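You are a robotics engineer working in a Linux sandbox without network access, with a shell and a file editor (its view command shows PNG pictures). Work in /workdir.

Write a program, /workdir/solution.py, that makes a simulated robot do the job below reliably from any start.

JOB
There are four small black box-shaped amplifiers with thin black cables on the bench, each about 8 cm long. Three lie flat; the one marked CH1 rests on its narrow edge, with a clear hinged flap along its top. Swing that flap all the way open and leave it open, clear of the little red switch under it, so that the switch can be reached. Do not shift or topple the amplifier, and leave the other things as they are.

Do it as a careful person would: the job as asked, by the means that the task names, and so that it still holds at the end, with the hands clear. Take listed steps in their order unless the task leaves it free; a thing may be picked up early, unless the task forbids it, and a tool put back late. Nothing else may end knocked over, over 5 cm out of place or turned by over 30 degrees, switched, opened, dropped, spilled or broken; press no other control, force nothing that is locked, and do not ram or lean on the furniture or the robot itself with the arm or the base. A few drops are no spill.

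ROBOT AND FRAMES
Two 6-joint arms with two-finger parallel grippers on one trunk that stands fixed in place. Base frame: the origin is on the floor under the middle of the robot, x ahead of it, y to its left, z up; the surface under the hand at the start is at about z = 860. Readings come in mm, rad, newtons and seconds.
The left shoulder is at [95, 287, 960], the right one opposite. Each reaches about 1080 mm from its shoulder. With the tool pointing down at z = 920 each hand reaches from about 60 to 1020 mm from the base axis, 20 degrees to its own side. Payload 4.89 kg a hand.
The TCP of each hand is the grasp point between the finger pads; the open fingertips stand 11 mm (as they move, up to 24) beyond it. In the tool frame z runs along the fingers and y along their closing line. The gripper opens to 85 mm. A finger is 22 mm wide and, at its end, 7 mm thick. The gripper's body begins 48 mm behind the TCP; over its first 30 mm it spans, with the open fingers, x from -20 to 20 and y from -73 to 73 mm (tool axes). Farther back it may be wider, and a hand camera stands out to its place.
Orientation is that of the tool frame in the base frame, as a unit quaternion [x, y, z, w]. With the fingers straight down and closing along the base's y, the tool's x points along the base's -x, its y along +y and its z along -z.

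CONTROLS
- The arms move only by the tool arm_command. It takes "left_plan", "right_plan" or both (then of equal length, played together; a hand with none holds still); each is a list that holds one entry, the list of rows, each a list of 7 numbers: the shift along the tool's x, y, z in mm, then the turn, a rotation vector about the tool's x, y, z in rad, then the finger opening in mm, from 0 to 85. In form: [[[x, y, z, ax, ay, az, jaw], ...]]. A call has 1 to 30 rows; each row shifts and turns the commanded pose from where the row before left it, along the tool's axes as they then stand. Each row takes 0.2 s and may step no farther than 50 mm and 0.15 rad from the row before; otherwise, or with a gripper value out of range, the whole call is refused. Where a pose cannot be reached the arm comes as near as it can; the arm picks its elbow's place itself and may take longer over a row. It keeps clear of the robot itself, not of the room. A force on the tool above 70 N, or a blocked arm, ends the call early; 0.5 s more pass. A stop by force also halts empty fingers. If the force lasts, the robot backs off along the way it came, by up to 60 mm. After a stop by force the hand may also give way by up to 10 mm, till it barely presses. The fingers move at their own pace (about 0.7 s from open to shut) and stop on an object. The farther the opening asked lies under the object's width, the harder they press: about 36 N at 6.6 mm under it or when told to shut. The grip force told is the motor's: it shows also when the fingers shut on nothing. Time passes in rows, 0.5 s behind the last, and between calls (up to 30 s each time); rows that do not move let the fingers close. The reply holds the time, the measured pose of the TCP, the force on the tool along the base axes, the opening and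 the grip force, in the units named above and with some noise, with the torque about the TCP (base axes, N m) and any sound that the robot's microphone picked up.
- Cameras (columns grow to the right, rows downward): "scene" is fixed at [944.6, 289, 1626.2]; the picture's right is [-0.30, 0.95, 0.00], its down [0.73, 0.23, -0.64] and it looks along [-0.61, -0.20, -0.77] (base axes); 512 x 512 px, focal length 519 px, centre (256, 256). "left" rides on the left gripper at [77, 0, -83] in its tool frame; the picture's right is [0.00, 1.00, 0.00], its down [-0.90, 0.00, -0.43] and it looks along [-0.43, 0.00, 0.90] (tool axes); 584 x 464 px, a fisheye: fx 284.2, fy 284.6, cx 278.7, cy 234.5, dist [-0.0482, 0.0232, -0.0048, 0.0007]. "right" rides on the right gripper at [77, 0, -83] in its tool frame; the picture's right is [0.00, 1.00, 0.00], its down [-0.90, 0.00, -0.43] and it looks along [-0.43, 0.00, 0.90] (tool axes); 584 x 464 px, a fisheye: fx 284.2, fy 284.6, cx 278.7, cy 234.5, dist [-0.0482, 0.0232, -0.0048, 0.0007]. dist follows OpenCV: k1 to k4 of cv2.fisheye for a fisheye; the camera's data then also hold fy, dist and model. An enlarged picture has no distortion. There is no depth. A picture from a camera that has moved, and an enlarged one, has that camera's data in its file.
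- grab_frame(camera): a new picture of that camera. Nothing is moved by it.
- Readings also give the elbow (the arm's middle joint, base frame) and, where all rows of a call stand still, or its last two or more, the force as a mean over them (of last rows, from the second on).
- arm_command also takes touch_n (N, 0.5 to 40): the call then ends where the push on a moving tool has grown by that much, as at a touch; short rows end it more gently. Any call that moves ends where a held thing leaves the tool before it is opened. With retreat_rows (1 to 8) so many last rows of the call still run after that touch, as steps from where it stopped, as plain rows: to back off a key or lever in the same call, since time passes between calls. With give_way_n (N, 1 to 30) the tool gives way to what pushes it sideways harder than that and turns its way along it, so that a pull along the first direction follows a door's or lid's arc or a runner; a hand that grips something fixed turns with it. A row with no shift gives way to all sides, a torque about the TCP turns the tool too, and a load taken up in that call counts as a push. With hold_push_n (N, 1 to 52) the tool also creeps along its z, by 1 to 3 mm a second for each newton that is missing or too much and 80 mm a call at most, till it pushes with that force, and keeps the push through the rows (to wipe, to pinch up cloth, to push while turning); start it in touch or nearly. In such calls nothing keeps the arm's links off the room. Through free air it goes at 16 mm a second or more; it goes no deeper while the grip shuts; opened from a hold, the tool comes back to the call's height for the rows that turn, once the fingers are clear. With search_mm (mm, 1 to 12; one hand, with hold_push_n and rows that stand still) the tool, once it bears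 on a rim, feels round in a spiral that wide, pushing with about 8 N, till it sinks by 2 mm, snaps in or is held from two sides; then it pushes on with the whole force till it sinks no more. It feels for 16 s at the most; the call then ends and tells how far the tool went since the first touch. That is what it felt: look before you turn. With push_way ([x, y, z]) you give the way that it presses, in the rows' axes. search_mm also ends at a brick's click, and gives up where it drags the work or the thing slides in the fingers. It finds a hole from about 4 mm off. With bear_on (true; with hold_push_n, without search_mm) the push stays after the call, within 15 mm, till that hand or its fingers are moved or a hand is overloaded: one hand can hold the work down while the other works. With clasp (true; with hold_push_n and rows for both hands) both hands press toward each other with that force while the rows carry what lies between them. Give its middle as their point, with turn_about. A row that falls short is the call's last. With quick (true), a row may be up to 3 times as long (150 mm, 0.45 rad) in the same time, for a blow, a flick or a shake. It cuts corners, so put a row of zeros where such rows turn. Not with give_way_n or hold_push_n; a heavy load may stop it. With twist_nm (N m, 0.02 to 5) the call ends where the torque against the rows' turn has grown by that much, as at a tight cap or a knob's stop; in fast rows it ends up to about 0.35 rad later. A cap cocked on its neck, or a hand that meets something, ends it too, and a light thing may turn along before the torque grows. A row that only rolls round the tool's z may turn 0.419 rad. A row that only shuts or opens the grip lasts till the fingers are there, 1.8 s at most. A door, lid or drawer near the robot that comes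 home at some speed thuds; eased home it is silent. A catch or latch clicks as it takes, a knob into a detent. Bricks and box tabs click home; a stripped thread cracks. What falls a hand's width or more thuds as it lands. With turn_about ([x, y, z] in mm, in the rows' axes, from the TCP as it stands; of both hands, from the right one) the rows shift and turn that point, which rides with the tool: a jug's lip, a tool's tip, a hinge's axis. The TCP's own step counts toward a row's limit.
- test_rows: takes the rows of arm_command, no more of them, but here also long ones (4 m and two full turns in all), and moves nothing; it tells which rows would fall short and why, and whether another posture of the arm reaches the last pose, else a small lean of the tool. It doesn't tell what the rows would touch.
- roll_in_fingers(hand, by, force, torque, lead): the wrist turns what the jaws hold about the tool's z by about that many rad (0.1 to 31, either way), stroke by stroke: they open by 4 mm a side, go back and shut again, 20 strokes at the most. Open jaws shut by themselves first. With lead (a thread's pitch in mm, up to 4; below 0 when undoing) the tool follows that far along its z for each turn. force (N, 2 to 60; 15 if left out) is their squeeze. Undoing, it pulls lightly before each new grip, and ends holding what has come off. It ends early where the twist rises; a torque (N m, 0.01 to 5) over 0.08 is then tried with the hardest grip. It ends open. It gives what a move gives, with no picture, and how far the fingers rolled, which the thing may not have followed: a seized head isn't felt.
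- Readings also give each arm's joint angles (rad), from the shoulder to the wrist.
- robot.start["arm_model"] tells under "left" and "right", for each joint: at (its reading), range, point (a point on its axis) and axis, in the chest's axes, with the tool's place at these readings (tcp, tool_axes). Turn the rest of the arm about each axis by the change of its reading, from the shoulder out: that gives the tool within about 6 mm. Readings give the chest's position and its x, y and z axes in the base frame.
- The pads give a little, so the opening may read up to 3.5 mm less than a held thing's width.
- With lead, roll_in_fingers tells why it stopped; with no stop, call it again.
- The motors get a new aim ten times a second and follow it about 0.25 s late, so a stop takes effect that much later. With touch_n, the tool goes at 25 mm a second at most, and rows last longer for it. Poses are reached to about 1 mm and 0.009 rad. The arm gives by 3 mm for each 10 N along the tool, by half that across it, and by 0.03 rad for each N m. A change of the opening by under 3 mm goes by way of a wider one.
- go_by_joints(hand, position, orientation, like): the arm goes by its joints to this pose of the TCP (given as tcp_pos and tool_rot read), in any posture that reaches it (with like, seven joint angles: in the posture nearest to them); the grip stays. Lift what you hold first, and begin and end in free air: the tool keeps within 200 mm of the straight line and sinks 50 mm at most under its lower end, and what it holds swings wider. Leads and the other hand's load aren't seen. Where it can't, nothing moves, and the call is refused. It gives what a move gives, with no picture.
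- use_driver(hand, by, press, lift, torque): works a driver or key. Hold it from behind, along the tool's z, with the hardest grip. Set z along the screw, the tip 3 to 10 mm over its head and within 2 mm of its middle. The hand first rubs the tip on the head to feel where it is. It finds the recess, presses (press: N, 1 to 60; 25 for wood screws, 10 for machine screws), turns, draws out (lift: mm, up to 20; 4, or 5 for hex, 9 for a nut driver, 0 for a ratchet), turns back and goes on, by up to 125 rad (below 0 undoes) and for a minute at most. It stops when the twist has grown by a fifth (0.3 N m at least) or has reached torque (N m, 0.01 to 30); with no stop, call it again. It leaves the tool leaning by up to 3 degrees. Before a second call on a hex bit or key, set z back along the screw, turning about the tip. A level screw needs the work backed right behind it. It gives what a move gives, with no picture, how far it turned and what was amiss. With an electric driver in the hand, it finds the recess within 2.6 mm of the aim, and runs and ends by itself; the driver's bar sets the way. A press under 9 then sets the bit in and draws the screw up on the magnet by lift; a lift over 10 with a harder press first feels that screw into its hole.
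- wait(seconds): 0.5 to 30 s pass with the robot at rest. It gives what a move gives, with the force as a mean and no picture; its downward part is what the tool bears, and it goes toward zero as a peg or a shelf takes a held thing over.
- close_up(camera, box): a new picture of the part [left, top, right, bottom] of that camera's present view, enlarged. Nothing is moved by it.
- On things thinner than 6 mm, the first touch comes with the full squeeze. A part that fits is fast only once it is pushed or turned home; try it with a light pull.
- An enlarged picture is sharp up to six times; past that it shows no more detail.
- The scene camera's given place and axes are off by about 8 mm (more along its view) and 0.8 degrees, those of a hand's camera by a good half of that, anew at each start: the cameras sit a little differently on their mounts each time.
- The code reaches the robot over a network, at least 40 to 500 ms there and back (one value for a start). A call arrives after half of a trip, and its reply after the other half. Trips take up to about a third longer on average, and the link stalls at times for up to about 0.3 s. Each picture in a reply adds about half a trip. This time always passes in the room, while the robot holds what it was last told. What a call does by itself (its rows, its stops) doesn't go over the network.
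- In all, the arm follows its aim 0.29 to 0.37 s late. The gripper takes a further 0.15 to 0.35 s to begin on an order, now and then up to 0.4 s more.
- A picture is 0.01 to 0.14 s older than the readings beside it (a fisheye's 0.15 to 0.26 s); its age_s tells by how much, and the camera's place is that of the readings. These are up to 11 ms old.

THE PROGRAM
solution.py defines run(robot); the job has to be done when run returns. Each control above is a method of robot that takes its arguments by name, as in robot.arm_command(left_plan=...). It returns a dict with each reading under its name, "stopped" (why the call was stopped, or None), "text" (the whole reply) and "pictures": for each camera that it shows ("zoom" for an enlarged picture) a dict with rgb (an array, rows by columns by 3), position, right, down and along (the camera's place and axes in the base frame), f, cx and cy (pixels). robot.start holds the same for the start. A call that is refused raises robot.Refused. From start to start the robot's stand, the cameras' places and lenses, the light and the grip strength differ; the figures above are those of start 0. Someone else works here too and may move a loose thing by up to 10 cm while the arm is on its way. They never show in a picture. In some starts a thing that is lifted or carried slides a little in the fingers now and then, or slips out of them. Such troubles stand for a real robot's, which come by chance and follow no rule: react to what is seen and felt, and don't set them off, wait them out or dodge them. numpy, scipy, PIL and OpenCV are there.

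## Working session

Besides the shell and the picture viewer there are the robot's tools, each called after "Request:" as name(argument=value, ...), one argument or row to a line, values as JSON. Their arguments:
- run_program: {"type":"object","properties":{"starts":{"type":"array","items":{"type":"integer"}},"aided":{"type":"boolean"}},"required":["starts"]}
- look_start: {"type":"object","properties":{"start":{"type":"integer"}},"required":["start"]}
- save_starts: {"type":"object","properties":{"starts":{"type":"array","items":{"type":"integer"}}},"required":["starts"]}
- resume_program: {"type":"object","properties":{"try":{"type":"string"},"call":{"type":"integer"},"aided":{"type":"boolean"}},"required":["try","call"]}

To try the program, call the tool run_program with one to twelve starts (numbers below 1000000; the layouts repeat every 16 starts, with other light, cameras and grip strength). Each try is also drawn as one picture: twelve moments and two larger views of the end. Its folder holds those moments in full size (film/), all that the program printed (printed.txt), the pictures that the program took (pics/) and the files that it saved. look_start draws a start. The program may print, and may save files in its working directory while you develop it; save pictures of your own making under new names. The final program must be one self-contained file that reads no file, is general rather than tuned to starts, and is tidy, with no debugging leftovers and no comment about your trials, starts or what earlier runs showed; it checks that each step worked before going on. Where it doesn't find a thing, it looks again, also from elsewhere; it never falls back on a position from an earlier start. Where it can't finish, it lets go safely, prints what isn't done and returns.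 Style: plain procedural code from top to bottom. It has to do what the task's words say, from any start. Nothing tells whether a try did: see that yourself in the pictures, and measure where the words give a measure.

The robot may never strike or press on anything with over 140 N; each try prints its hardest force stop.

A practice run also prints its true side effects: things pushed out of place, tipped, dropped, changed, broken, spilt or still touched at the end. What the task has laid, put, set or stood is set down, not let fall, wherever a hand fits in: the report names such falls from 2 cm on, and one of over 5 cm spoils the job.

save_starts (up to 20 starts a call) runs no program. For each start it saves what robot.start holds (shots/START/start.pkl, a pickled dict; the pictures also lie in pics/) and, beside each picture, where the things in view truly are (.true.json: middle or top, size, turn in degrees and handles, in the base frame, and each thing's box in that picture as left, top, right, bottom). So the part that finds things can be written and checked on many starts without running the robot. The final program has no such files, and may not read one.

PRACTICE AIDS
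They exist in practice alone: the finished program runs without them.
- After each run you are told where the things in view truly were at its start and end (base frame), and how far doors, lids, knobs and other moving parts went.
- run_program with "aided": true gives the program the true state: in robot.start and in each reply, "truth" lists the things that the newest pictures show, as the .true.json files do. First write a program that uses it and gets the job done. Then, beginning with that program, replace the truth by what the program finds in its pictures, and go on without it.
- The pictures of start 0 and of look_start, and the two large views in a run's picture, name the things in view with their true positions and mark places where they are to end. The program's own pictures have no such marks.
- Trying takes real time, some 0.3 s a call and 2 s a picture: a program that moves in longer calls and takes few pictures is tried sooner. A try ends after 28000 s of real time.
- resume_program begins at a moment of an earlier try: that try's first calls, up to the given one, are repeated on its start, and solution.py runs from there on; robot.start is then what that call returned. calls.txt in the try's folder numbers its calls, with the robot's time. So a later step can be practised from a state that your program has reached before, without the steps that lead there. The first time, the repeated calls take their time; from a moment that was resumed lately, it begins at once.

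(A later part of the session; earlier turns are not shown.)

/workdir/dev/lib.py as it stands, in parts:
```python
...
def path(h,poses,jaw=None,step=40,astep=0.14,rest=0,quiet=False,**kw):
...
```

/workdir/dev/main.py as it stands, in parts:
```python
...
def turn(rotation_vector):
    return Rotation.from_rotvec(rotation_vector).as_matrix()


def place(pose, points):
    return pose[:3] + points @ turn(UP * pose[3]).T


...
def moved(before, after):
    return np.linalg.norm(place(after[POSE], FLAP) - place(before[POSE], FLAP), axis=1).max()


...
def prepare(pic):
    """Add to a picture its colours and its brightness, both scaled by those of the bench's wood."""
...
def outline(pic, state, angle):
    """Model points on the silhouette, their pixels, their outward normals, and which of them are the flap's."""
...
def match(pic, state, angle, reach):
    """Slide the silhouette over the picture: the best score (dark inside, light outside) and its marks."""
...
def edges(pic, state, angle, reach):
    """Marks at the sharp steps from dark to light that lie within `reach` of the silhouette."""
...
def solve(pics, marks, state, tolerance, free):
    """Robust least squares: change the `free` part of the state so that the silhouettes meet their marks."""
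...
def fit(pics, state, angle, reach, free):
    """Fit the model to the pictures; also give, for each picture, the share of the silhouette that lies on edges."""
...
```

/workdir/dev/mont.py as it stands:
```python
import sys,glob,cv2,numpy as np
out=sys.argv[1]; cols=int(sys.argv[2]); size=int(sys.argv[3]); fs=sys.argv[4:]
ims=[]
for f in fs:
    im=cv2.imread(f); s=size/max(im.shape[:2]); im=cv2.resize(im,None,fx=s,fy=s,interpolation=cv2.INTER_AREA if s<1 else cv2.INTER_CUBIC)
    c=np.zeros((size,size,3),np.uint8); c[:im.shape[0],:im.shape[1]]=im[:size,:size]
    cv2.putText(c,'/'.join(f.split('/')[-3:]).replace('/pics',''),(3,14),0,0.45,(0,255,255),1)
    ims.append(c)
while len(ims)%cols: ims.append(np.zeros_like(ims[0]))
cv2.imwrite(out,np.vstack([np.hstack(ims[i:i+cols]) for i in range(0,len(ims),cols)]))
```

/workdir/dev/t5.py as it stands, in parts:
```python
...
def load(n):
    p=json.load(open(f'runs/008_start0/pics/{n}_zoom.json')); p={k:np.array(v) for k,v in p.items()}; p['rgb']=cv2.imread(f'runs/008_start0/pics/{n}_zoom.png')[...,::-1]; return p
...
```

Request:
run_program(
  starts=[0],
  aided=true,
)

```text
start 0: the program ran to its end; ended at 237 s after 199 calls; force stops 0; side effects: none; picture: runs/021_start0/film.png
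truly, at the start (base frame, mm): fibre amplifier cover middle [567.0, 66.0, 888.0], turned to -0.0 degrees (shut 0.0, open 110.0); carton lid middle [477.0, -312.0, 972.0], turned to -0.0 degrees (shut 0.0, open 175.0); slot sensor plug middle [705.0, 286.0, 864.0], turned -55.0 degrees; angled pick head middle [626.0, -94.0, 871.0], turned 49.0 degrees; grey cable coil middle [509.0, -98.0, 867.0], turned -10.0 degrees; grey sensor lead middle [570.0, -170.0, 866.0]; angled pick head plunger middle [636.0, -143.0, 873.0], slid to -0.0 (shut 0.0, open 5.0); sprung pick pad middle [628.0, -57.0, 875.0], slid to -0.0 (shut 0.0, open 3.0); black sensor lead middle [729.0, 254.0, 867.0]; grey sensor lead middle [664.0, -102.0, 870.0]; side pick head plunger middle [638.0, -216.0, 872.0], slid to -0.0 (shut 0.0, open 5.0); sprung pick pad middle [685.0, -138.0, 876.0], slid to -0.0 (shut 0.0, open 3.0); fibre amplifier cover middle [622.0, -13.0, 874.0], turned to 0.0 degrees (shut 0.0, open 110.0); side pick head middle [675.0, -178.0, 871.0], turned -89.0 degrees; parts carton middle [475.0, -312.0, 916.0], turned 91.0 degrees; fibre amplifier middle [631.0, 1.0, 876.0], turned 124.0 degrees
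truly, at the end (base frame, mm): fibre amplifier cover middle [580.0, 112.0, 917.0], turned to 110.0 degrees (shut 0.0, open 110.0); fibre amplifier mode switch middle [561.0, 40.0, 886.0], slid to 0.0 (shut 0.0, open 3.0); carton lid middle [477.0, -312.0, 972.0], turned to -0.0 degrees (shut 0.0, open 175.0); fibre amplifier middle [569.0, 72.0, 872.0], turned 75.0 degrees; black sensor lead middle [603.0, 30.0, 874.0]; fibre amplifier middle [579.0, 25.0, 865.0], turned 75.0 degrees; black sensor lead middle [577.0, 63.0, 864.0]; black sensor lead middle [610.0, 75.0, 868.0]; fibre amplifier cover middle [593.0, 15.0, 865.0], turned to -0.0 degrees (shut 0.0, open 110.0); fibre amplifier middle [632.0, 1.0, 876.0], turned 124.0 degrees; cable marker sleeve middle [587.0, 72.0, 863.0], turned 37.0 degrees; fibre amplifier cover middle [622.0, -13.0, 874.0], turned to 0.0 degrees (shut 0.0, open 110.0); black cable coil middle [520.0, 96.0, 870.0], turned 47.0 degrees; black sensor lead middle [568.0, 121.0, 867.0]; black cable coil middle [624.0, 14.0, 867.0], turned -97.0 degrees; fibre amplifier middle [612.0, 112.0, 866.0], turned 108.0 degrees
truly, parts that move: fibre amplifier cover turns from 0 (shut) to 110 (open) degrees: -0 at the start, -0 to 110 on the way, 110 at the end; carton lid turns from 0 (shut) to 175 (open) degrees: -0 at the start, -0 to -0 on the way, -0 at the end; angled pick head plunger slides from 0 (shut) to 5 (open) mm: -0 at the start, -0 to -0 on the way, -0 at the end; sprung pick pad slides from 0 (shut) to 3 (open) mm: -0 at the start, -0 to -0 on the way, -0 at the end; side pick head plunger slides from 0 (shut) to 5 (open) mm: -0 at the start, -0 to -0 on the way, -0 at the end; fibre amplifier cover turns from 0 (shut) to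 110 (open) degrees: 0 at the start, 0 to 0 on the way, 0 at the end; fibre amplifier cover turns from 0 (shut) to 110 (open) degrees: 0 at the start, 0 to 0 on the way, 0 at the end; fibre amplifier cover turns from 0 (shut) to 110 (open) degrees: -0 at the start, -0 to -0 on the way, -0 at the end
survey [(0.36, [573.0, 92.0], 258), (0.13, [576.0, 48.0], 273), (0.04, [590.0, 4.0], 315)]
close [575.68  99.05 860.03] 255.92 [0.54 0.5  0.26 0.85 0.61 0.44]
The right hand gives up, since test
survey [(0.34, [577.0, 97.0], 255), (0.15, [586.0, 53.0], 264), (0.06, [594.0, 11.0], 312)]
close [577.03  99.24 860.27] 255.49 [0.55 0.52 0.12 0.85 0.52 0.35]
hover [550.34 119.8  860.27] 255.58 [0.05]
Looking again, since the amplifier is not where it was measured
check [551.38 111.6  860.27] 260.19 0.04 84.0
survey [(0.31, [577.0, 98.0], 255), (0.15, [587.0, 54.0], 264), (0.06, [608.0, 21.0], 297)]
close [576.94  99.18 860.6 ] 255.43 [0.64 0.54 0.14 0.82 0.52 0.39]
check [576.91  99.14 860.6 ] 255.38 0.56 0.0
hover [577.16  99.17 860.6 ] 255.44 [0.66]
side -1.0
shut [55.6  0.2 27.2] 9.5 24.7 [0.1, 1.1, -0.2]   TRUE pivot [577.0, 99.0, 886.0] axis [-0.97, 0.25, 0.02] now -0.0 tilt 1 CH2 [577.0, 29.0, 865.0] 76.0
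press [55.6  0.1 27.9] 9.5 24.1 [0.8, -0.3, 3.4]   TRUE pivot [576.0, 99.0, 886.0] axis [-0.97, 0.25, 0.01] now 0.9 tilt 1 CH2 [577.0, 29.0, 865.0] 76.0
swung [47.2  0.4 55.4] 9.5 24.1 [-1.5, 0.2, 1.8]   TRUE pivot [576.0, 99.0, 886.0] axis [-0.97, 0.25, 0.01] now 30.9 tilt 1 CH2 [579.0, 25.0, 865.0] 75.0
check [577.25  98.99 860.6 ] 255.66 0.61 31.0
hover [583.07 122.85 860.6 ] 255.94 [0.25]
Looking again, since the amplifier is not where it was measured
check [583.98 125.38 860.6 ] 255.74 0.19 17.0
survey [(0.33, [578.0, 98.0], 255), (0.1, [573.0, 50.0], 279), (0.04, [593.0, 10.0], 315)]
close [577.3   99.09 860.42] 255.74 [0.52 0.42 0.07 0.97 0.58 0.26]
check [577.37  99.32 860.42] 255.65 0.63 31.0
hover [577.07  99.48 860.42] 255.63 [0.94]
side -1.0
pushed [-11.9  -0.2  75.6] 0.0 20.9 [0.2, -0.1, 0.6]   TRUE pivot [577.0, 100.0, 886.0] axis [-0.97, 0.25, 0.0] now 110.0 tilt 2 CH2 [579.0, 25.0, 865.0] 75.0
check [577.43  99.26 860.42] 255.83 0.43 110.0
The flap is all the way open.
```

```bash
cd /workdir; grep -h -e '^hover' -e '^check' runs/01[5-9]*/printed.txt | cut -c1-120 | head -60; cat dev/main.py dev/log.py > solution.py
```

```text
hover [626.03  49.01 860.07] 255.16 [ 4.35  0.18 -9.37] [-0.48 -1.03  1.17] -0.0 [0.8]
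check [626.23  48.16 860.07] 255.13 [ 4.35  0.18 -9.37] [-0.48 -1.03  1.17] -0.0 0.4717218494075019 32.5
hover [626.46  48.42 860.07] 255.14 [ 4.35  0.18 -9.37] [-0.48 -1.03  1.17] -0.0 [0.72]
check [626.22  48.13 860.07] 255.02 [ 4.35  0.18 -9.37] [-0.48 -1.03  1.17] -0.0 0.43794456032879214 110.5
hover [626.06  -2.14 860.  ] 253.2 [ 4.48 -1.19 -2.28] [-0.34  7.14 -0.5 ] 0.02 [0.24]
check [626.27  -1.44 860.  ] 255.18 [ 4.48 -1.19 -2.28] [-0.34  7.14 -0.5 ] 0.02 0.5674300758011898 0.0
hover [626.4   -1.38 860.  ] 255.07 [ 4.48 -1.19 -2.28] [-0.34  7.14 -0.5 ] 0.02 [0.55]
check [626.29  -1.16 860.  ] 255.3 [ 4.48 -1.19 -2.28] [-0.34  7.14 -0.5 ] 0.02 0.549307211960561 0.5
hover [626.36  -1.5  860.  ] 253.08 [ 4.48 -1.19 -2.28] [-0.34  7.14 -0.5 ] 0.02 [0.25]
check [626.26  -1.55 860.  ] 255.26 [ 4.48 -1.19 -2.28] [-0.34  7.14 -0.5 ] 0.02 0.5668227285236696 0.0
hover [626.39  -1.4  860.  ] 255.21 [ 4.48 -1.19 -2.28] [-0.34  7.14 -0.5 ] 0.02 [0.59]
check [626.22  -1.53 860.  ] 255.46 [ 4.48 -1.19 -2.28] [-0.34  7.14 -0.5 ] 0.02 0.5370095198470485 31.0
hover [626.05  -1.5  860.  ] 255.35 [ 4.48 -1.19 -2.28] [-0.34  7.14 -0.5 ] 0.02 [0.84]
check [626.48  -1.54 860.  ] 255.39 [ 4.48 -1.19 -2.28] [-0.34  7.14 -0.5 ] 0.02 0.38203443014239863 110.5
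hover [576.24  98.58 860.23] 254.88 [-2.13  1.76  5.66] [ 0.17 -2.45  1.25] 0.07 [0.57]
check [575.69  99.03 860.23] 254.73 [-2.13  1.76  5.66] [ 0.17 -2.45  1.25] 0.07 0.44503683799602783 29.500000000000004
hover [575.85  99.06 860.23] 254.83 [-2.13  1.76  5.66] [ 0.17 -2.45  1.25] 0.07 [0.6]
check [575.65  98.77 860.23] 254.46 [-2.13  1.76  5.66] [ 0.17 -2.45  1.25] 0.07 0.36804621848739494 111.0
hover [626.24  47.77 860.34] 255.17 [0.42]
check [626.08  48.76 860.34] 255.5 0.57 30.0
hover [625.97  48.75 860.34] 255.54 [0.58]
check [626.2   49.11 860.34] 255.37 0.38 110.0
hover [576.32  99.23 860.25] 254.95 [0.62]
check [576.1   98.14 860.25] 254.65 0.49 31.0
hover [576.11  98.46 860.25] 254.77 [0.82]
check [575.91  98.68 860.25] 254.45 0.31 110.0
hover [626.45  -1.69 860.09] 255.02 [0.54]
check [626.34  -1.65 860.09] 255.41 0.59 30.0
hover [626.28  -1.36 860.09] 255.36 [0.88]
check [626.54  -1.25 860.09] 255.11 0.39 110.0
```

Request:
run_program(
  starts=[9,10,11,12],
)

```text
start 9: the program ran to its end; ended at 113 s after 90 calls; force stops 0; side effects: none; picture: runs/022_start9/film.png
truly, at the start (base frame, mm): fibre amplifier cover middle [617.0, 16.0, 888.0], turned to -0.0 degrees (shut 0.0, open 110.0); carton lid middle [527.0, -362.0, 972.0], turned to -0.0 degrees (shut 0.0, open 175.0); grey cable coil middle [559.0, -148.0, 867.0], turned -10.0 degrees; grey sensor lead middle [620.0, -220.0, 866.0]; parts carton middle [525.0, -362.0, 916.0], turned 91.0 degrees; angled pick head middle [676.0, -144.0, 871.0], turned 49.0 degrees; cable marker sleeve middle [665.0, 135.0, 863.0], turned 38.0 degrees; angled pick head plunger middle [686.0, -193.0, 873.0], slid to -0.0 (shut 0.0, open 5.0); slot sensor plug middle [755.0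, 236.0, 864.0], turned -55.0 degrees; black sensor lead middle [650.0, 113.0, 865.0]; sprung pick pad middle [678.0, -107.0, 875.0], slid to -0.0 (shut 0.0, open 3.0); black sensor lead middle [710.0, 141.0, 863.0]; side pick head plunger middle [688.0, -266.0, 872.0], slid to -0.0 (shut 0.0, open 5.0); fibre amplifier cover middle [672.0, -63.0, 874.0], turned to 0.0 degrees (shut 0.0, open 110.0); grey sensor lead middle [714.0, -152.0, 870.0]; black sensor lead middle [618.0, 71.0, 867.0]
truly, at the end (base frame, mm): fibre amplifier cover middle [629.0, 62.0, 917.0], turned to 110.0 degrees (shut 0.0, open 110.0); fibre amplifier mode switch middle [610.0, -10.0, 886.0], slid to 0.0 (shut 0.0, open 3.0); fibre amplifier middle [618.0, 22.0, 872.0], turned 75.0 degrees; black sensor lead middle [653.0, -20.0, 874.0]; fibre amplifier middle [627.0, -21.0, 865.0], turned 76.0 degrees; black sensor lead middle [627.0, 15.0, 864.0]; black sensor lead middle [660.0, 26.0, 868.0]; fibre amplifier cover middle [640.0, -30.0, 865.0], turned to 0.0 degrees (shut 0.0, open 110.0); fibre amplifier middle [681.0, -49.0, 876.0], turned 124.0 degrees; cable marker sleeve middle [637.0, 24.0, 863.0], turned 35.0 degrees; fibre amplifier cover middle [672.0, -63.0, 874.0], turned to 0.0 degrees (shut 0.0, open 110.0); black cable coil middle [570.0, 46.0, 870.0], turned 48.0 degrees; black sensor lead middle [617.0, 71.0, 867.0]; black cable coil middle [674.0, -36.0, 867.0], turned -97.0 degrees; fibre amplifier middle [663.0, 62.0, 867.0], turned 108.0 degrees; fibre amplifier cover middle [679.0, 61.0, 868.0], turned to -0.0 degrees (shut 0.0, open 110.0)
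truly, parts that move: fibre amplifier cover turns from 0 (shut) to 110 (open) degrees: -0 at the start, -0 to -0 on the way, -0 at the end; carton lid turns from 0 (shut) to 175 (open) degrees: -0 at the start, -0 to -0 on the way, -0 at the end; angled pick head plunger slides from 0 (shut) to 5 (open) mm: -0 at the start, -0 to -0 on the way, -0 at the end; sprung pick pad slides from 0 (shut) to 3 (open) mm: -0 at the start, -0 to -0 on the way, -0 at the end; side pick head plunger slides from 0 (shut) to 5 (open) mm: -0 at the start, -0 to -0 on the way, -0 at the end; fibre amplifier cover turns from 0 (shut) to 110 (open) degrees: 0 at the start, 0 to 0 on the way, 0 at the end; fibre amplifier cover turns from 0 (shut) to 110 (open) degrees: 0 at the start, 0 to 0 on the way, 0 at the end; fibre amplifier cover turns from 0 (shut) to 110 (open) degrees: -0 at the start, -0 to -0 on the way, -0 at the end
survey [(0.31, [627.0, 51.0], 258), (0.21, [627.0, 50.0], 261), (0.12, [648.0, 6.0], 255)]
close [625.29  47.51 860.87] 255.52 [0.27 0.17 0.1  0.8  0.49 0.26]
above [(0.21, [627.0, 50.0], 261)]
close [625.68  49.35 860.56] 255.49 [0.41 0.47 0.26 0.87 0.64 0.31]
hover [625.5   49.13 860.56] 255.57 [0.42]
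side -1.0
shut [54.6  0.1 27. ] 9.9 18.9 [0.2, -0.1, 0.5]
press [54.3 -0.4 28.3] 9.9 19.0 [-0.4, -1.0, 2.7]
swung [46.6 -0.3 55.3] 9.9 19.2 [-0.4, -0.3, 2.9]
check [624.7   48.72 860.56] 255.66 0.5 31.5
hover [624.52  48.66 860.56] 255.66 [0.77]
side -1.0
pushed [-12.4  -0.5  74.8] 0.0 24.0 [0.7, -0.3, 0.8]
check [625.16  49.25 860.56] 255.68 0.29 110.0
The flap is all the way open.

start 10: the program ran to its end; ended at 94 s after 69 calls; force stops 0; side effects: none; picture: runs/022_start10/film.png
truly, at the start (base frame, mm): fibre amplifier cover middle [617.0, -33.0, 888.0], turned to -0.0 degrees (shut 0.0, open 110.0); carton lid middle [527.0, -412.0, 972.0], turned to -0.0 degrees (shut 0.0, open 175.0); parts carton middle [526.0, -412.0, 916.0], turned 91.0 degrees; grey sensor lead middle [621.0, -270.0, 866.0]; grey sensor lead middle [665.0, -381.0, 876.0]; side pick head plunger middle [688.0, -316.0, 872.0], slid to -0.0 (shut 0.0, open 5.0); angled pick head plunger middle [686.0, -242.0, 873.0], slid to -0.0 (shut 0.0, open 5.0); grey cable coil middle [559.0, -197.0, 867.0], turned -10.0 degrees; angled pick head middle [676.0, -194.0, 871.0], turned 49.0 degrees; side pick head middle [725.0, -278.0, 871.0], turned -89.0 degrees; sprung pick pad middle [735.0, -238.0, 876.0], slid to -0.0 (shut 0.0, open 3.0); grey cable coil middle [674.0, -419.0, 866.0], turned 162.0 degrees; grey sensor lead middle [715.0, -202.0, 870.0]; sprung pick pad middle [678.0, -157.0, 875.0], slid to -0.0 (shut 0.0, open 3.0); upright head plunger middle [722.0, -424.0, 877.0], slid to -0.0 (shut 0.0, open 5.0); sprung pick pad middle [777.0, -375.0, 877.0], slid to -0.0 (shut 0.0, open 3.0)
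truly, at the end (base frame, mm): fibre amplifier cover middle [629.0, 13.0, 917.0], turned to 110.0 degrees (shut 0.0, open 110.0); fibre amplifier mode switch middle [610.0, -60.0, 886.0], slid to 0.0 (shut 0.0, open 3.0); fibre amplifier middle [619.0, -28.0, 872.0], turned 75.0 degrees; black sensor lead middle [653.0, -70.0, 874.0]; fibre amplifier middle [627.0, -71.0, 865.0], turned 76.0 degrees; black sensor lead middle [627.0, -35.0, 864.0]; black sensor lead middle [660.0, -24.0, 868.0]; fibre amplifier cover middle [640.0, -80.0, 865.0], turned to 0.0 degrees (shut 0.0, open 110.0); fibre amplifier middle [682.0, -99.0, 876.0], turned 124.0 degrees; cable marker sleeve middle [637.0, -26.0, 863.0], turned 35.0 degrees; fibre amplifier cover middle [672.0, -112.0, 874.0], turned to 0.0 degrees (shut 0.0, open 110.0); black cable coil middle [570.0, -4.0, 870.0], turned 48.0 degrees; black sensor lead middle [617.0, 21.0, 867.0]; black cable coil middle [674.0, -86.0, 867.0], turned -97.0 degrees; fibre amplifier middle [663.0, 13.0, 867.0], turned 108.0 degrees; fibre amplifier cover middle [679.0, 12.0, 868.0], turned to -0.0 degrees (shut 0.0, open 110.0)
truly, parts that move: fibre amplifier cover turns from 0 (shut) to 110 (open) degrees: -0 at the start, -0 to -0 on the way, -0 at the end; carton lid turns from 0 (shut) to 175 (open) degrees: -0 at the start, -0 to -0 on the way, -0 at the end; side pick head plunger slides from 0 (shut) to 5 (open) mm: -0 at the start, -0 to -0 on the way, -0 at the end; angled pick head plunger slides from 0 (shut) to 5 (open) mm: -0 at the start, -0 to -0 on the way, -0 at the end; sprung pick pad slides from 0 (shut) to 3 (open) mm: -0 at the start, -0 to -0 on the way, -0 at the end; upright head plunger slides from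 0 (shut) to 5 (open) mm: -0 at the start, -0 to -0 on the way, -0 at the end; fibre amplifier cover turns from 0 (shut) to 110 (open) degrees: -0 at the start, -0 to 110 on the way, 110 at the end; fibre amplifier cover turns from 0 (shut) to 110 (open) degrees: -0 at the start, -0 to -0 on the way, -0 at the end
survey [(0.5, [629.0, -3.0], 255), (0.1, [732.0, -92.0], 222), (0.04, [634.0, -48.0], 330)]
close [625.81  -0.7  860.39] 255.51 [0.49 0.48 0.28 0.79 0.62 0.43]
hover [626.11  -0.66 860.39] 255.41 [0.45]
side -1.0
shut [55.6 -0.2 27.3] 9.2 26.4 [0.0, 0.5, -1.2]
press [54.6  0.1 28.9] 9.2 27.1 [0.5, -0.5, 3.4]
swung [46.8  0.4 56.2] 9.2 27.2 [-0.3, 1.6, 3.4]
check [625.2   -1.49 860.39] 256.28 0.45 31.5
hover [625.23  -1.16 860.39] 255.95 [0.71]
side -1.0
pushed [-12.1  -0.2  75.9] 0.0 31.3 [-1.0, -0.6, -0.5]
check [625.69  -1.4  860.39] 255.31 0.3 111.0
The flap is all the way open.

start 11: the program ran to its end; ended at 105 s after 68 calls; force stops 0; side effects: none; picture: runs/022_start11/film.png
truly, at the start (base frame, mm): fibre amplifier cover middle [617.0, 16.0, 888.0], turned to -0.0 degrees (shut 0.0, open 110.0); carton lid middle [527.0, -362.0, 972.0], turned to -0.0 degrees (shut 0.0, open 175.0); slot sensor plug middle [755.0, 236.0, 864.0], turned -55.0 degrees; cable marker sleeve middle [665.0, 135.0, 863.0], turned 38.0 degrees; black sensor lead middle [650.0, 113.0, 865.0]; black sensor lead middle [710.0, 141.0, 863.0]; parts carton middle [525.0, -362.0, 916.0], turned 91.0 degrees; black sensor lead middle [779.0, 204.0, 867.0]; slot sensor hank middle [780.0, 162.0, 869.0], turned 162.0 degrees; black sensor lead middle [618.0, 71.0, 867.0]; black cable coil middle [709.0, 99.0, 864.0], turned 90.0 degrees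; grey cable coil middle [559.0, -148.0, 867.0], turned -10.0 degrees; grey sensor lead middle [620.0, -220.0, 866.0]; slot sensor hank middle [804.0, 190.0, 867.0], turned -8.0 degrees; fibre amplifier middle [663.0, 62.0, 867.0], turned 108.0 degrees; fibre amplifier cover middle [679.0, 61.0, 868.0], turned to -0.0 degrees (shut 0.0, open 110.0)
truly, at the end (base frame, mm): fibre amplifier cover middle [629.0, 62.0, 917.0], turned to 110.0 degrees (shut 0.0, open 110.0); fibre amplifier mode switch middle [610.0, -10.0, 886.0], slid to 0.0 (shut 0.0, open 3.0); fibre amplifier middle [619.0, 22.0, 872.0], turned 75.0 degrees; black sensor lead middle [653.0, -20.0, 874.0]; fibre amplifier middle [627.0, -21.0, 865.0], turned 76.0 degrees; black sensor lead middle [627.0, 15.0, 864.0]; black sensor lead middle [660.0, 26.0, 868.0]; fibre amplifier cover middle [640.0, -30.0, 865.0], turned to 0.0 degrees (shut 0.0, open 110.0); fibre amplifier middle [681.0, -49.0, 876.0], turned 124.0 degrees; cable marker sleeve middle [637.0, 24.0, 863.0], turned 35.0 degrees; fibre amplifier cover middle [672.0, -63.0, 874.0], turned to 0.0 degrees (shut 0.0, open 110.0); black cable coil middle [570.0, 46.0, 870.0], turned 48.0 degrees; black sensor lead middle [617.0, 70.0, 867.0]; black cable coil middle [674.0, -36.0, 867.0], turned -97.0 degrees; fibre amplifier middle [663.0, 62.0, 867.0], turned 108.0 degrees; fibre amplifier cover middle [679.0, 61.0, 868.0], turned to -0.0 degrees (shut 0.0, open 110.0)
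truly, parts that move: fibre amplifier cover turns from 0 (shut) to 110 (open) degrees: -0 at the start, -0 to 110 on the way, 110 at the end; carton lid turns from 0 (shut) to 175 (open) degrees: -0 at the start, -0 to -0 on the way, -0 at the end; fibre amplifier cover turns from 0 (shut) to 110 (open) degrees: -0 at the start, -0 to -0 on the way, -0 at the end; angled pick head plunger slides from 0 (shut) to 5 (open) mm: -0 at the start, -0 to -0 on the way, -0 at the end; side pick head plunger slides from 0 (shut) to 5 (open) mm: -0 at the start, -0 to -0 on the way, -0 at the end; sprung pick pad slides from 0 (shut) to 3 (open) mm: -0 at the start, -0 to -0 on the way, -0 at the end; fibre amplifier cover turns from 0 (shut) to 110 (open) degrees: 0 at the start, 0 to 0 on the way, 0 at the end; fibre amplifier cover turns from 0 (shut) to 110 (open) degrees: 0 at the start, 0 to 0 on the way, 0 at the end
survey [(0.42, [628.0, 52.0], 252), (0.33, [625.0, 53.0], 258), (0.08, [654.0, -21.0], 297)]
close [625.91  49.07 859.97] 255.35 [0.53 0.46 0.25 0.79 0.64 0.44]
hover [625.88  49.36 859.97] 255.38 [0.5]
side -1.0
shut [55.1  0.2 26.7] 9.4 24.4 [0.6, 0.7, -0.2]
press [55.1  0.4 28.2] 9.4 24.5 [0.9, -0.4, 2.9]
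swung [47.2  0.3 56.1] 9.4 24.1 [1.3, -0.3, 4.7]
check [625.66  48.06 859.97] 255.64 0.54 33.0
hover [625.48  48.64 859.97] 255.43 [0.71]
side -1.0
pushed [-11.7   0.1  75.4] 0.0 28.8 [-0.2, 0.4, 0.6]
check [625.97  48.3  859.97] 255.23 0.34 110.5
The flap is all the way open.

start 12: the program ran to its end; ended at 94 s after 69 calls; force stops 0; side effects: none; picture: runs/022_start12/film.png
truly, at the start (base frame, mm): fibre amplifier cover middle [617.0, -33.0, 888.0], turned to -0.0 degrees (shut 0.0, open 110.0); carton lid middle [527.0, -412.0, 972.0], turned to -0.0 degrees (shut 0.0, open 175.0); grey sensor lead middle [665.0, -381.0, 876.0]; side pick head plunger middle [688.0, -316.0, 872.0], slid to -0.0 (shut 0.0, open 5.0); side pick head middle [725.0, -278.0, 871.0], turned -89.0 degrees; grey sensor lead middle [621.0, -270.0, 866.0]; parts carton middle [526.0, -412.0, 916.0], turned 91.0 degrees; upright head plunger middle [722.0, -424.0, 877.0], slid to -0.0 (shut 0.0, open 5.0); angled pick head plunger middle [686.0, -242.0, 873.0], slid to -0.0 (shut 0.0, open 5.0); grey cable coil middle [674.0, -419.0, 866.0], turned 162.0 degrees; sprung pick pad middle [777.0, -375.0, 877.0], slid to -0.0 (shut 0.0, open 3.0); sprung pick pad middle [735.0, -238.0, 876.0], slid to -0.0 (shut 0.0, open 3.0); upright pick head middle [760.0, -402.0, 873.0], turned -93.0 degrees; angled pick head middle [676.0, -194.0, 871.0], turned 49.0 degrees; black sensor lead middle [782.0, -281.0, 868.0]; grey sensor lead middle [715.0, -202.0, 870.0]
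truly, at the end (base frame, mm): fibre amplifier cover middle [629.0, 13.0, 917.0], turned to 110.0 degrees (shut 0.0, open 110.0); fibre amplifier mode switch middle [609.0, -60.0, 886.0], slid to 0.0 (shut 0.0, open 3.0); fibre amplifier middle [618.0, -27.0, 872.0], turned 74.0 degrees; black sensor lead middle [653.0, -70.0, 874.0]; fibre amplifier middle [627.0, -71.0, 865.0], turned 76.0 degrees; black sensor lead middle [627.0, -35.0, 864.0]; black sensor lead middle [660.0, -24.0, 868.0]; fibre amplifier cover middle [640.0, -80.0, 865.0], turned to 0.0 degrees (shut 0.0, open 110.0); fibre amplifier middle [682.0, -99.0, 876.0], turned 124.0 degrees; cable marker sleeve middle [637.0, -26.0, 863.0], turned 35.0 degrees; fibre amplifier cover middle [672.0, -112.0, 874.0], turned to 0.0 degrees (shut 0.0, open 110.0); black cable coil middle [570.0, -4.0, 870.0], turned 48.0 degrees; black sensor lead middle [617.0, 21.0, 867.0]; black cable coil middle [674.0, -86.0, 867.0], turned -97.0 degrees; fibre amplifier middle [663.0, 13.0, 867.0], turned 108.0 degrees; fibre amplifier cover middle [679.0, 12.0, 868.0], turned to -0.0 degrees (shut 0.0, open 110.0)
truly, parts that move: fibre amplifier cover turns from 0 (shut) to 110 (open) degrees: -0 at the start, -0 to -0 on the way, -0 at the end; carton lid turns from 0 (shut) to 175 (open) degrees: -0 at the start, -0 to -0 on the way, -0 at the end; side pick head plunger slides from 0 (shut) to 5 (open) mm: -0 at the start, -0 to -0 on the way, -0 at the end; upright head plunger slides from 0 (shut) to 5 (open) mm: -0 at the start, -0 to -0 on the way, -0 at the end; angled pick head plunger slides from 0 (shut) to 5 (open) mm: -0 at the start, -0 to -0 on the way, -0 at the end; sprung pick pad slides from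 0 (shut) to 3 (open) mm: -0 at the start, -0 to -0 on the way, -0 at the end; fibre amplifier cover turns from 0 (shut) to 110 (open) degrees: -0 at the start, -0 to 110 on the way, 110 at the end; fibre amplifier cover turns from 0 (shut) to 110 (open) degrees: -0 at the start, -0 to -0 on the way, -0 at the end
survey [(0.51, [625.0, -5.0], 255), (0.11, [726.0, -94.0], 222), (0.06, [629.0, -50.0], 330)]
close [626.54  -0.89 860.38] 254.71 [0.49 0.54 0.26 0.86 0.63 0.47]
hover [626.51  -0.92 860.38] 254.79 [0.65]
side -1.0
shut [55.2  0.6 27.2] 9.5 24.1 [-0.3, -0.1, 0.0]
press [54.4  1.  28.6] 9.5 23.8 [-0.7, -0.4, 3.2]
swung [47.1 -0.4 54.9] 9.5 23.9 [0.9, -0.3, 3.2]
check [625.7   -1.18 860.38] 254.64 0.51 30.5
hover [626.09  -1.05 860.38] 254.26 [0.77]
side -1.0
pushed [-11.7  -0.6  75.6] 0.0 29.8 [-1.2, -0.2, -0.2]
check [626.01  -0.44 860.38] 254.03 0.39 110.0
The flap is all the way open.
```

View /workdir/runs/022_start9/film.png

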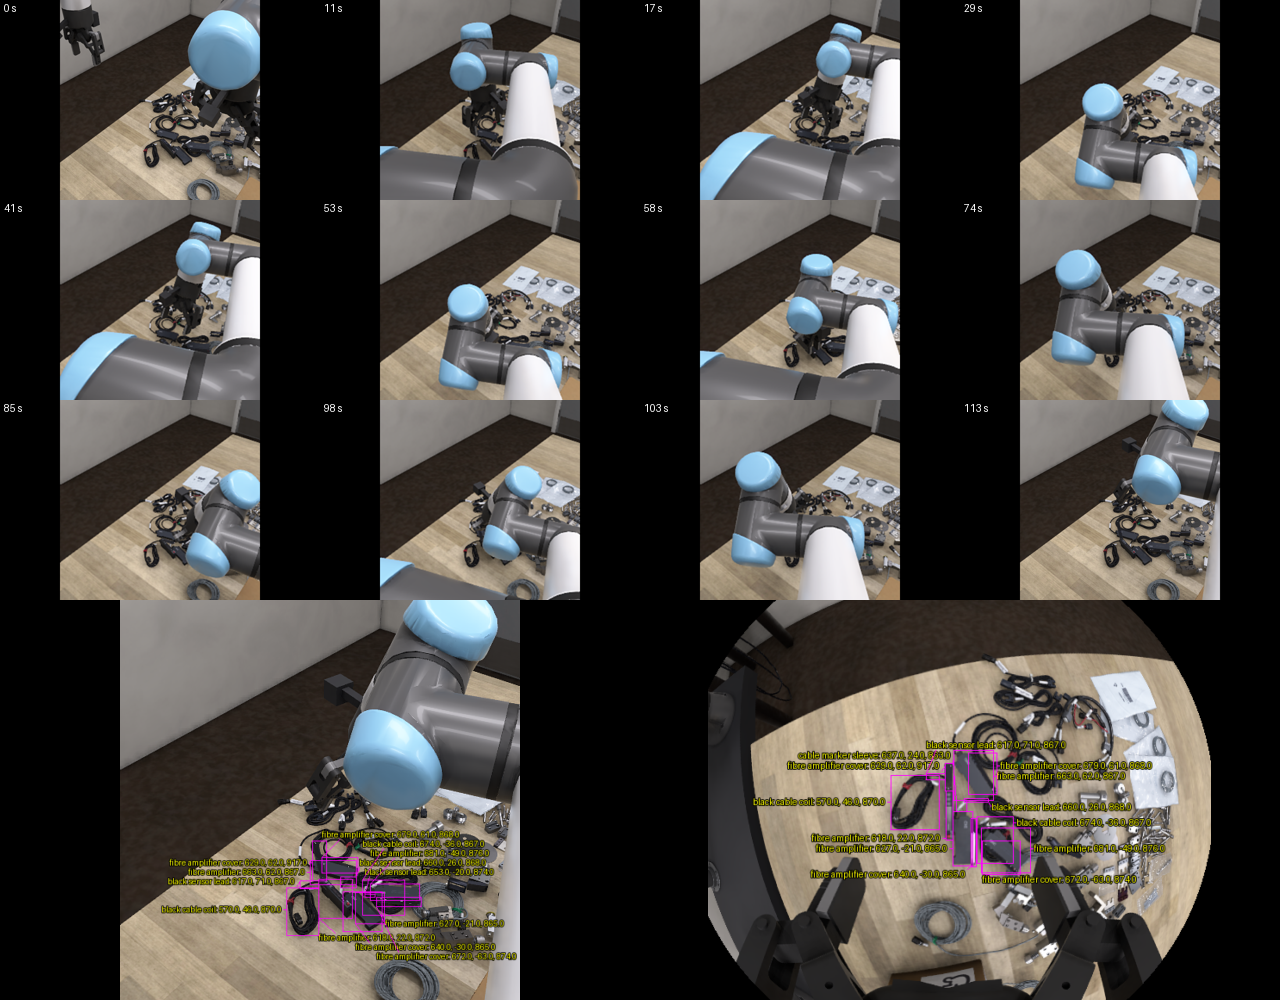

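```bash
cd /workdir; ls runs/022_start9/pics | tail -12; ls runs/022_start9/film; cat runs/022_start9/calls.txt | tail -20 | cut -c1-150
```

```text
078_zoom.json
078_zoom.png
082_zoom.json
082_zoom.png
086_zoom.json
086_zoom.png
100_zoom.json
100_zoom.png
103_zoom.json
103_zoom.png
106_zoom.json
106_zoom.png
00_0s.png
01_11s.png
02_17s.png
03_29s.png
04_41s.png
05_53s.png
06_58s.png
07_74s.png
08_85s.png
09_98s.png
10_103s.png
11_113s.png
71 84.5 s arm_command
72 84.6 s close_up
73 85.0 s test_rows
74 86.3 s arm_command
75 88.2 s arm_command
76 89.4 s arm_command
77 90.9 s arm_command
78 97.6 s arm_command
79 98.8 s arm_command
80 100.9 s arm_command
81 101.0 s test_rows
82 103.0 s arm_command
83 103.1 s close_up
84 103.3 s test_rows
85 106.0 s arm_command
86 106.1 s close_up
87 106.3 s test_rows
88 108.3 s arm_command
89 108.4 s close_up
90 113.0 s arm_command
```

```bash
cd /workdir; mkdir -p pics; python3 dev/mont.py pics/m.png 3 430 $(ls runs/022_start9/pics/*zoom.png | tail -3) $(ls runs/022_start12/pics/*zoom.png | tail -3)
```

```text
(no output)
```

View /workdir/pics/m.png

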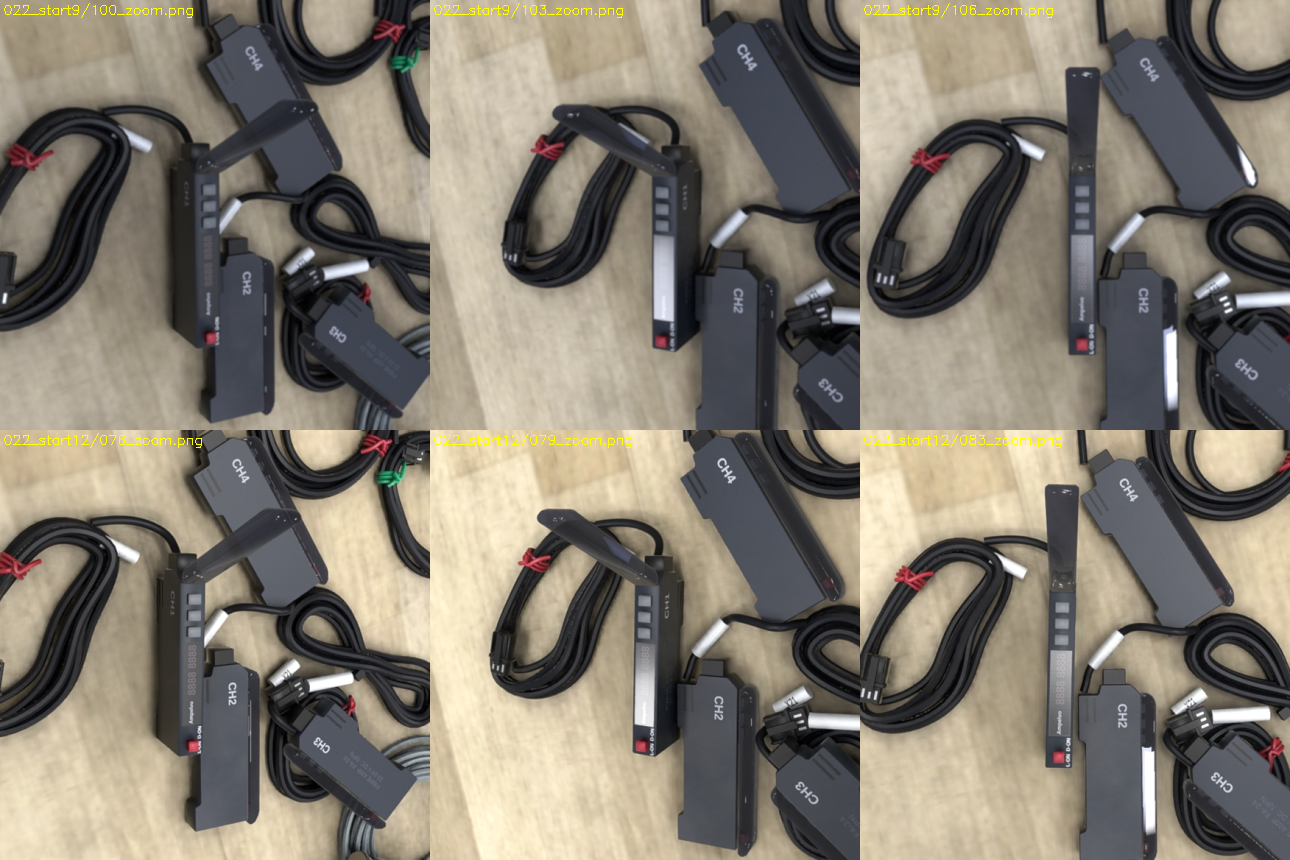

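```bash
cd /workdir; cat > dev/t13.py <<'E'
import sys,pickle,time,glob
sys.path.insert(0,'dev')
import numpy as np, main as M, cv2
np.set_printoptions(precision=2,suppress=True,linewidth=200)
D=pickle.load(open('runs/022_start9/data.pkl','rb'))
guess=D[0][1][0][1]
print(guess)
c=[d for d in D if d[0]=='close']
pics=[M.prepare(p) for p in c[0][-1]]
print('bad',c[0][1]); print('good',c[1][1])
for ch in (-6,-4,-2,0,2,4):
    t=time.time()
    s,su=M.fit(pics,guess+np.eye(11)[3]*np.radians(ch),0,16,M.ALL)
    print(ch,s[:3],round(np.degrees(s[3]),1),s[4:7],s[7:10]*1000,su,round(su.mean(),2),round(time.time()-t,2))
    for reach in (4,):
        s2,su2=M.fit(pics,s,0,reach,M.ALL)
        print('    again',reach,s2[:3],round(np.degrees(s2[3]),1),s2[4:7],s2[7:10]*1000,su2,round(su2.mean(),2))
ims=[]
for p in pics:
    im=p['rgb'][...,::-1].copy()
    for st,col in ((c[0][1],(0,0,255)),(c[1][1],(0,255,0)),(guess,(255,255,0))):
        for q in M.outline(p,st,0)[1]: cv2.circle(im,tuple(int(round(v)) for v in q),1,col,-1)
    ims.append(cv2.resize(im,(460,460)))
cv2.imwrite('pics/m.png',np.vstack([np.hstack(ims[:3]),np.hstack(ims[3:])]))
E
python3 dev/t13.py
```

```text
[626.56  50.54 860.     4.5    0.     0.     0.     0.     0.     0.     0.  ]
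bad [625.29  47.51 860.87   4.46   1.44  -2.09   2.08   0.    -0.01   0.     0.08]
good [625.68  49.35 860.56   4.46   1.04  -5.02   5.78   0.    -0.01   0.     0.05]
-6 [625.84  49.25 860.55] 255.5 [ 1.5  -5.2   6.11] [ 0.21 -9.49  2.36] [0.42 0.48 0.25 0.8  0.64 0.33] 0.49 0.48
    again 4 [625.84  49.25 860.56] 255.4 [ 1.53 -5.17  6.07] [ 0.33 -9.68  2.44] [0.42 0.48 0.25 0.86 0.64 0.33] 0.49
-4 [625.58  48.75 860.85] 255.6 [ 1.47 -3.25  1.86] [ 3.79 -9.71 -0.25] [0.28 0.08 0.1  0.8  0.5  0.26] 0.34 0.45
    again 4 [625.33  47.73 860.95] 255.5 [ 1.45 -2.01  0.99] [ 3.92 -9.76  0.02] [0.25 0.16 0.1  0.8  0.45 0.25] 0.34
-2 [625.29  47.51 860.87] 255.5 [ 1.44 -2.09  2.08] [ 3.2  -9.75  0.32] [0.27 0.17 0.1  0.8  0.49 0.26] 0.35 0.42
    again 4 [625.29  47.5  860.87] 255.5 [ 1.44 -2.08  2.12] [ 3.25 -9.76  0.34] [0.27 0.17 0.1  0.8  0.48 0.24] 0.34
0 [625.34  47.79 860.97] 255.5 [ 1.45 -1.99  0.66] [ 4.04 -9.76 -0.05] [0.24 0.17 0.1  0.79 0.45 0.24] 0.33 0.43
    again 4 [625.34  47.75 860.94] 255.5 [ 1.45 -1.99  1.01] [ 4.03 -9.75 -0.  ] [0.25 0.16 0.1  0.8  0.45 0.25] 0.34
2 [625.41  47.58 859.98] 258.6 [-0.07 -1.75 -1.64] [ 2.19 -1.46 -0.04] [0.12 0.21 0.15 0.32 0.16 0.15] 0.19 0.41
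    again 4 [625.24  47.32 860.79] 255.5 [ 1.46 -2.19  3.05] [ 2.53 -9.86  0.3 ] [0.26 0.18 0.09 0.8  0.53 0.24] 0.35
4 [624.4   48.23 858.61] 262.1 [ 0.6  -2.73  0.33] [ 1.26  0.78 -0.11] [0.14 0.17 0.04 0.16 0.13 0.06] 0.11 0.41
    again 4 [625.38  47.68 859.98] 258.7 [-0.19 -1.84 -1.32] [ 1.53 -0.61  0.13] [0.13 0.21 0.14 0.31 0.18 0.14] 0.19
```

View /workdir/pics/m.png

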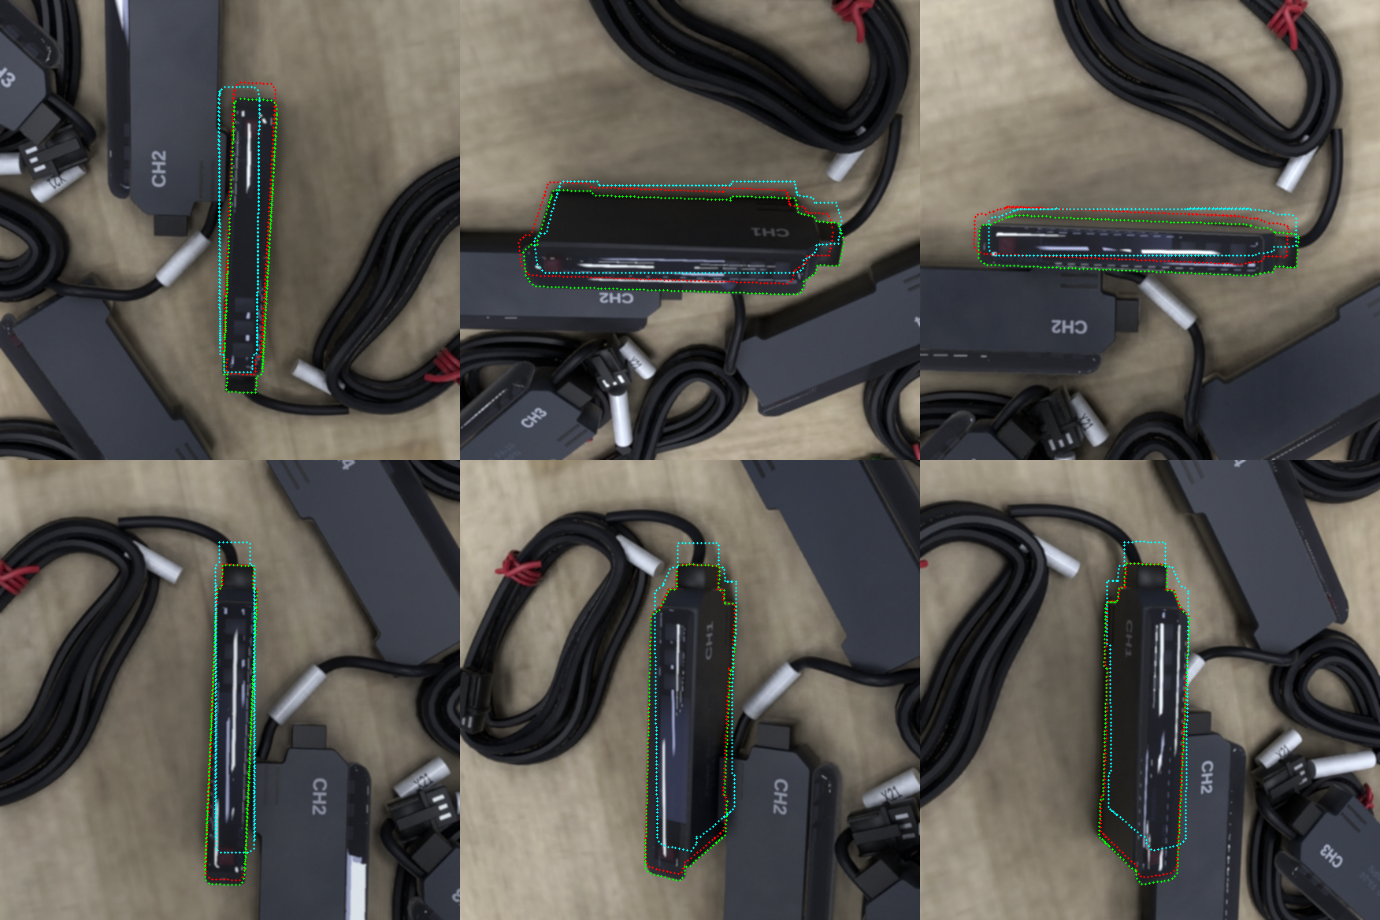

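```bash
cd /workdir; nproc; ls runs/*/data.pkl; cat > dev/t14.py <<'E'
import os
os.environ['OMP_NUM_THREADS']='1'; os.environ['OPENBLAS_NUM_THREADS']='1'
import sys,pickle,time,glob
sys.path.insert(0,'dev')
import numpy as np, main as M, cv2
from multiprocessing import Pool
cv2.setNumThreads(1)
np.set_printoptions(precision=2,suppress=True,linewidth=200)
def fitB(pics,state,angle,reach,free,tols=(20,),bands=(2.5,2,1.5,1,.7,.5,.5),again=0):
    marks=[M.match(pic,state,angle,reach)[1] for pic in pics]
    for t in tols: state=M.solve(pics,marks,state,t,free)
    for band in bands:
        state=M.solve(pics,[M.edges(pic,state,angle,band) for pic in pics],state,band/2.5,free)
    return state,np.array([len(M.edges(pic,state,angle,0.4)[0])/len(M.outline(pic,state,angle)[0]) for pic in pics])
V={'old':dict(),'tol':dict(tols=(20,4,2)),'wide':dict(bands=(4.5,3.5,2.5,2,1.5,1,.7,.5,.5)),'both':dict(tols=(20,4,2),bands=(4.5,3.5,2.5,2,1.5,1,.7,.5,.5))}
def job(a):
    f,i=a
    d=[d for d in pickle.load(open(f,'rb')) if d[0]=='close'][i]
    good=d[1]; pics=[M.prepare(p) for p in d[-1]]
    rng=np.random.default_rng(1); out={k:[] for k in V}
    for n in range(8):
        yaw=good[3]+np.radians(rng.uniform(-5,5))
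        sw=M.place(good[:4],M.SWITCH)+np.r_[rng.normal(0,3,2),0]; sw[2]=860+27.5
        g=np.r_[sw-M.turn(M.UP*yaw)@M.SWITCH,yaw,np.zeros(7)]
        for k,v in V.items():
            s,su=fitB(pics,g,0,16,M.ALL,**v)
            out[k].append((M.moved(s,good),su.mean(),np.sort(su)[1]))
    return f,i,out
jobs=[]
for f in sorted(glob.glob('runs/01[5-9]*/data.pkl')+glob.glob('runs/02[1-9]*/data.pkl')):
    c=[d for d in pickle.load(open(f,'rb')) if d[0]=='close']
    for i,d in enumerate(c):
        if d[2].mean()>0.42 and i<2 and len(d[1])==11: jobs.append((f,i))
with Pool(4) as p:
    R=p.map(job,jobs)
for f,i,o in R: print(f,i,{k:int((np.array(v)[:,0]<0.6).sum()) for k,v in o.items()})
for k in V:
    a=np.vstack([o[k] for _,_,o in R]); ok=(a[:,1]>0.37)&(a[:,2]>0.22)
    print(k,'right',(a[:,0]<0.6).mean(),'accepted but off',a[ok&(a[:,0]>0.6)])
E
time python3 dev/t14.py
```

```text
2
runs/006_start0/data.pkl
runs/006_start1/data.pkl
runs/006_start14/data.pkl
runs/006_start2/data.pkl
runs/006_start7/data.pkl
runs/006_start8/data.pkl
runs/007_start2/data.pkl
runs/008_start0/data.pkl
runs/010_start0/data.pkl
runs/011_start0/data.pkl
runs/012_start0/data.pkl
runs/013_start0/data.pkl
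runs/014_start1/data.pkl
runs/014_start2/data.pkl
runs/015_start3/data.pkl
runs/015_start4/data.pkl
runs/015_start5/data.pkl
runs/015_start6/data.pkl
runs/018_start1/data.pkl
runs/018_start3/data.pkl
runs/018_start5/data.pkl
runs/020_start0/data.pkl
runs/021_start0/data.pkl
runs/022_start10/data.pkl
runs/022_start11/data.pkl
runs/022_start12/data.pkl
runs/022_start9/data.pkl
runs/015_start4/data.pkl 0 {'old': 5, 'tol': 8, 'wide': 8, 'both': 8}
runs/015_start5/data.pkl 0 {'old': 8, 'tol': 8, 'wide': 8, 'both': 8}
runs/015_start6/data.pkl 0 {'old': 8, 'tol': 8, 'wide': 8, 'both': 8}
runs/018_start1/data.pkl 0 {'old': 8, 'tol': 8, 'wide': 8, 'both': 8}
runs/018_start3/data.pkl 0 {'old': 8, 'tol': 7, 'wide': 8, 'both': 8}
runs/018_start5/data.pkl 0 {'old': 8, 'tol': 8, 'wide': 8, 'both': 8}
runs/021_start0/data.pkl 0 {'old': 8, 'tol': 8, 'wide': 8, 'both': 8}
runs/021_start0/data.pkl 1 {'old': 0, 'tol': 0, 'wide': 0, 'both': 0}
runs/022_start10/data.pkl 0 {'old': 5, 'tol': 4, 'wide': 8, 'both': 8}
runs/022_start11/data.pkl 0 {'old': 8, 'tol': 8, 'wide': 8, 'both': 8}
runs/022_start12/data.pkl 0 {'old': 8, 'tol': 8, 'wide': 8, 'both': 8}
runs/022_start9/data.pkl 1 {'old': 1, 'tol': 3, 'wide': 7, 'both': 8}
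old right 0.78125 accepted but off [[0.72 0.47 0.3 ]
 [0.63 0.47 0.3 ]
 [0.63 0.47 0.31]
 [2.43 0.38 0.25]]
tol right 0.8125 accepted but off [[2.44 0.38 0.25]
 [2.44 0.38 0.25]]
wide right 0.90625 accepted but off []
both right 0.9166666666666666 accepted but off []
real	1m43.255s
user	3m23.417s
sys	0m0.962s
```

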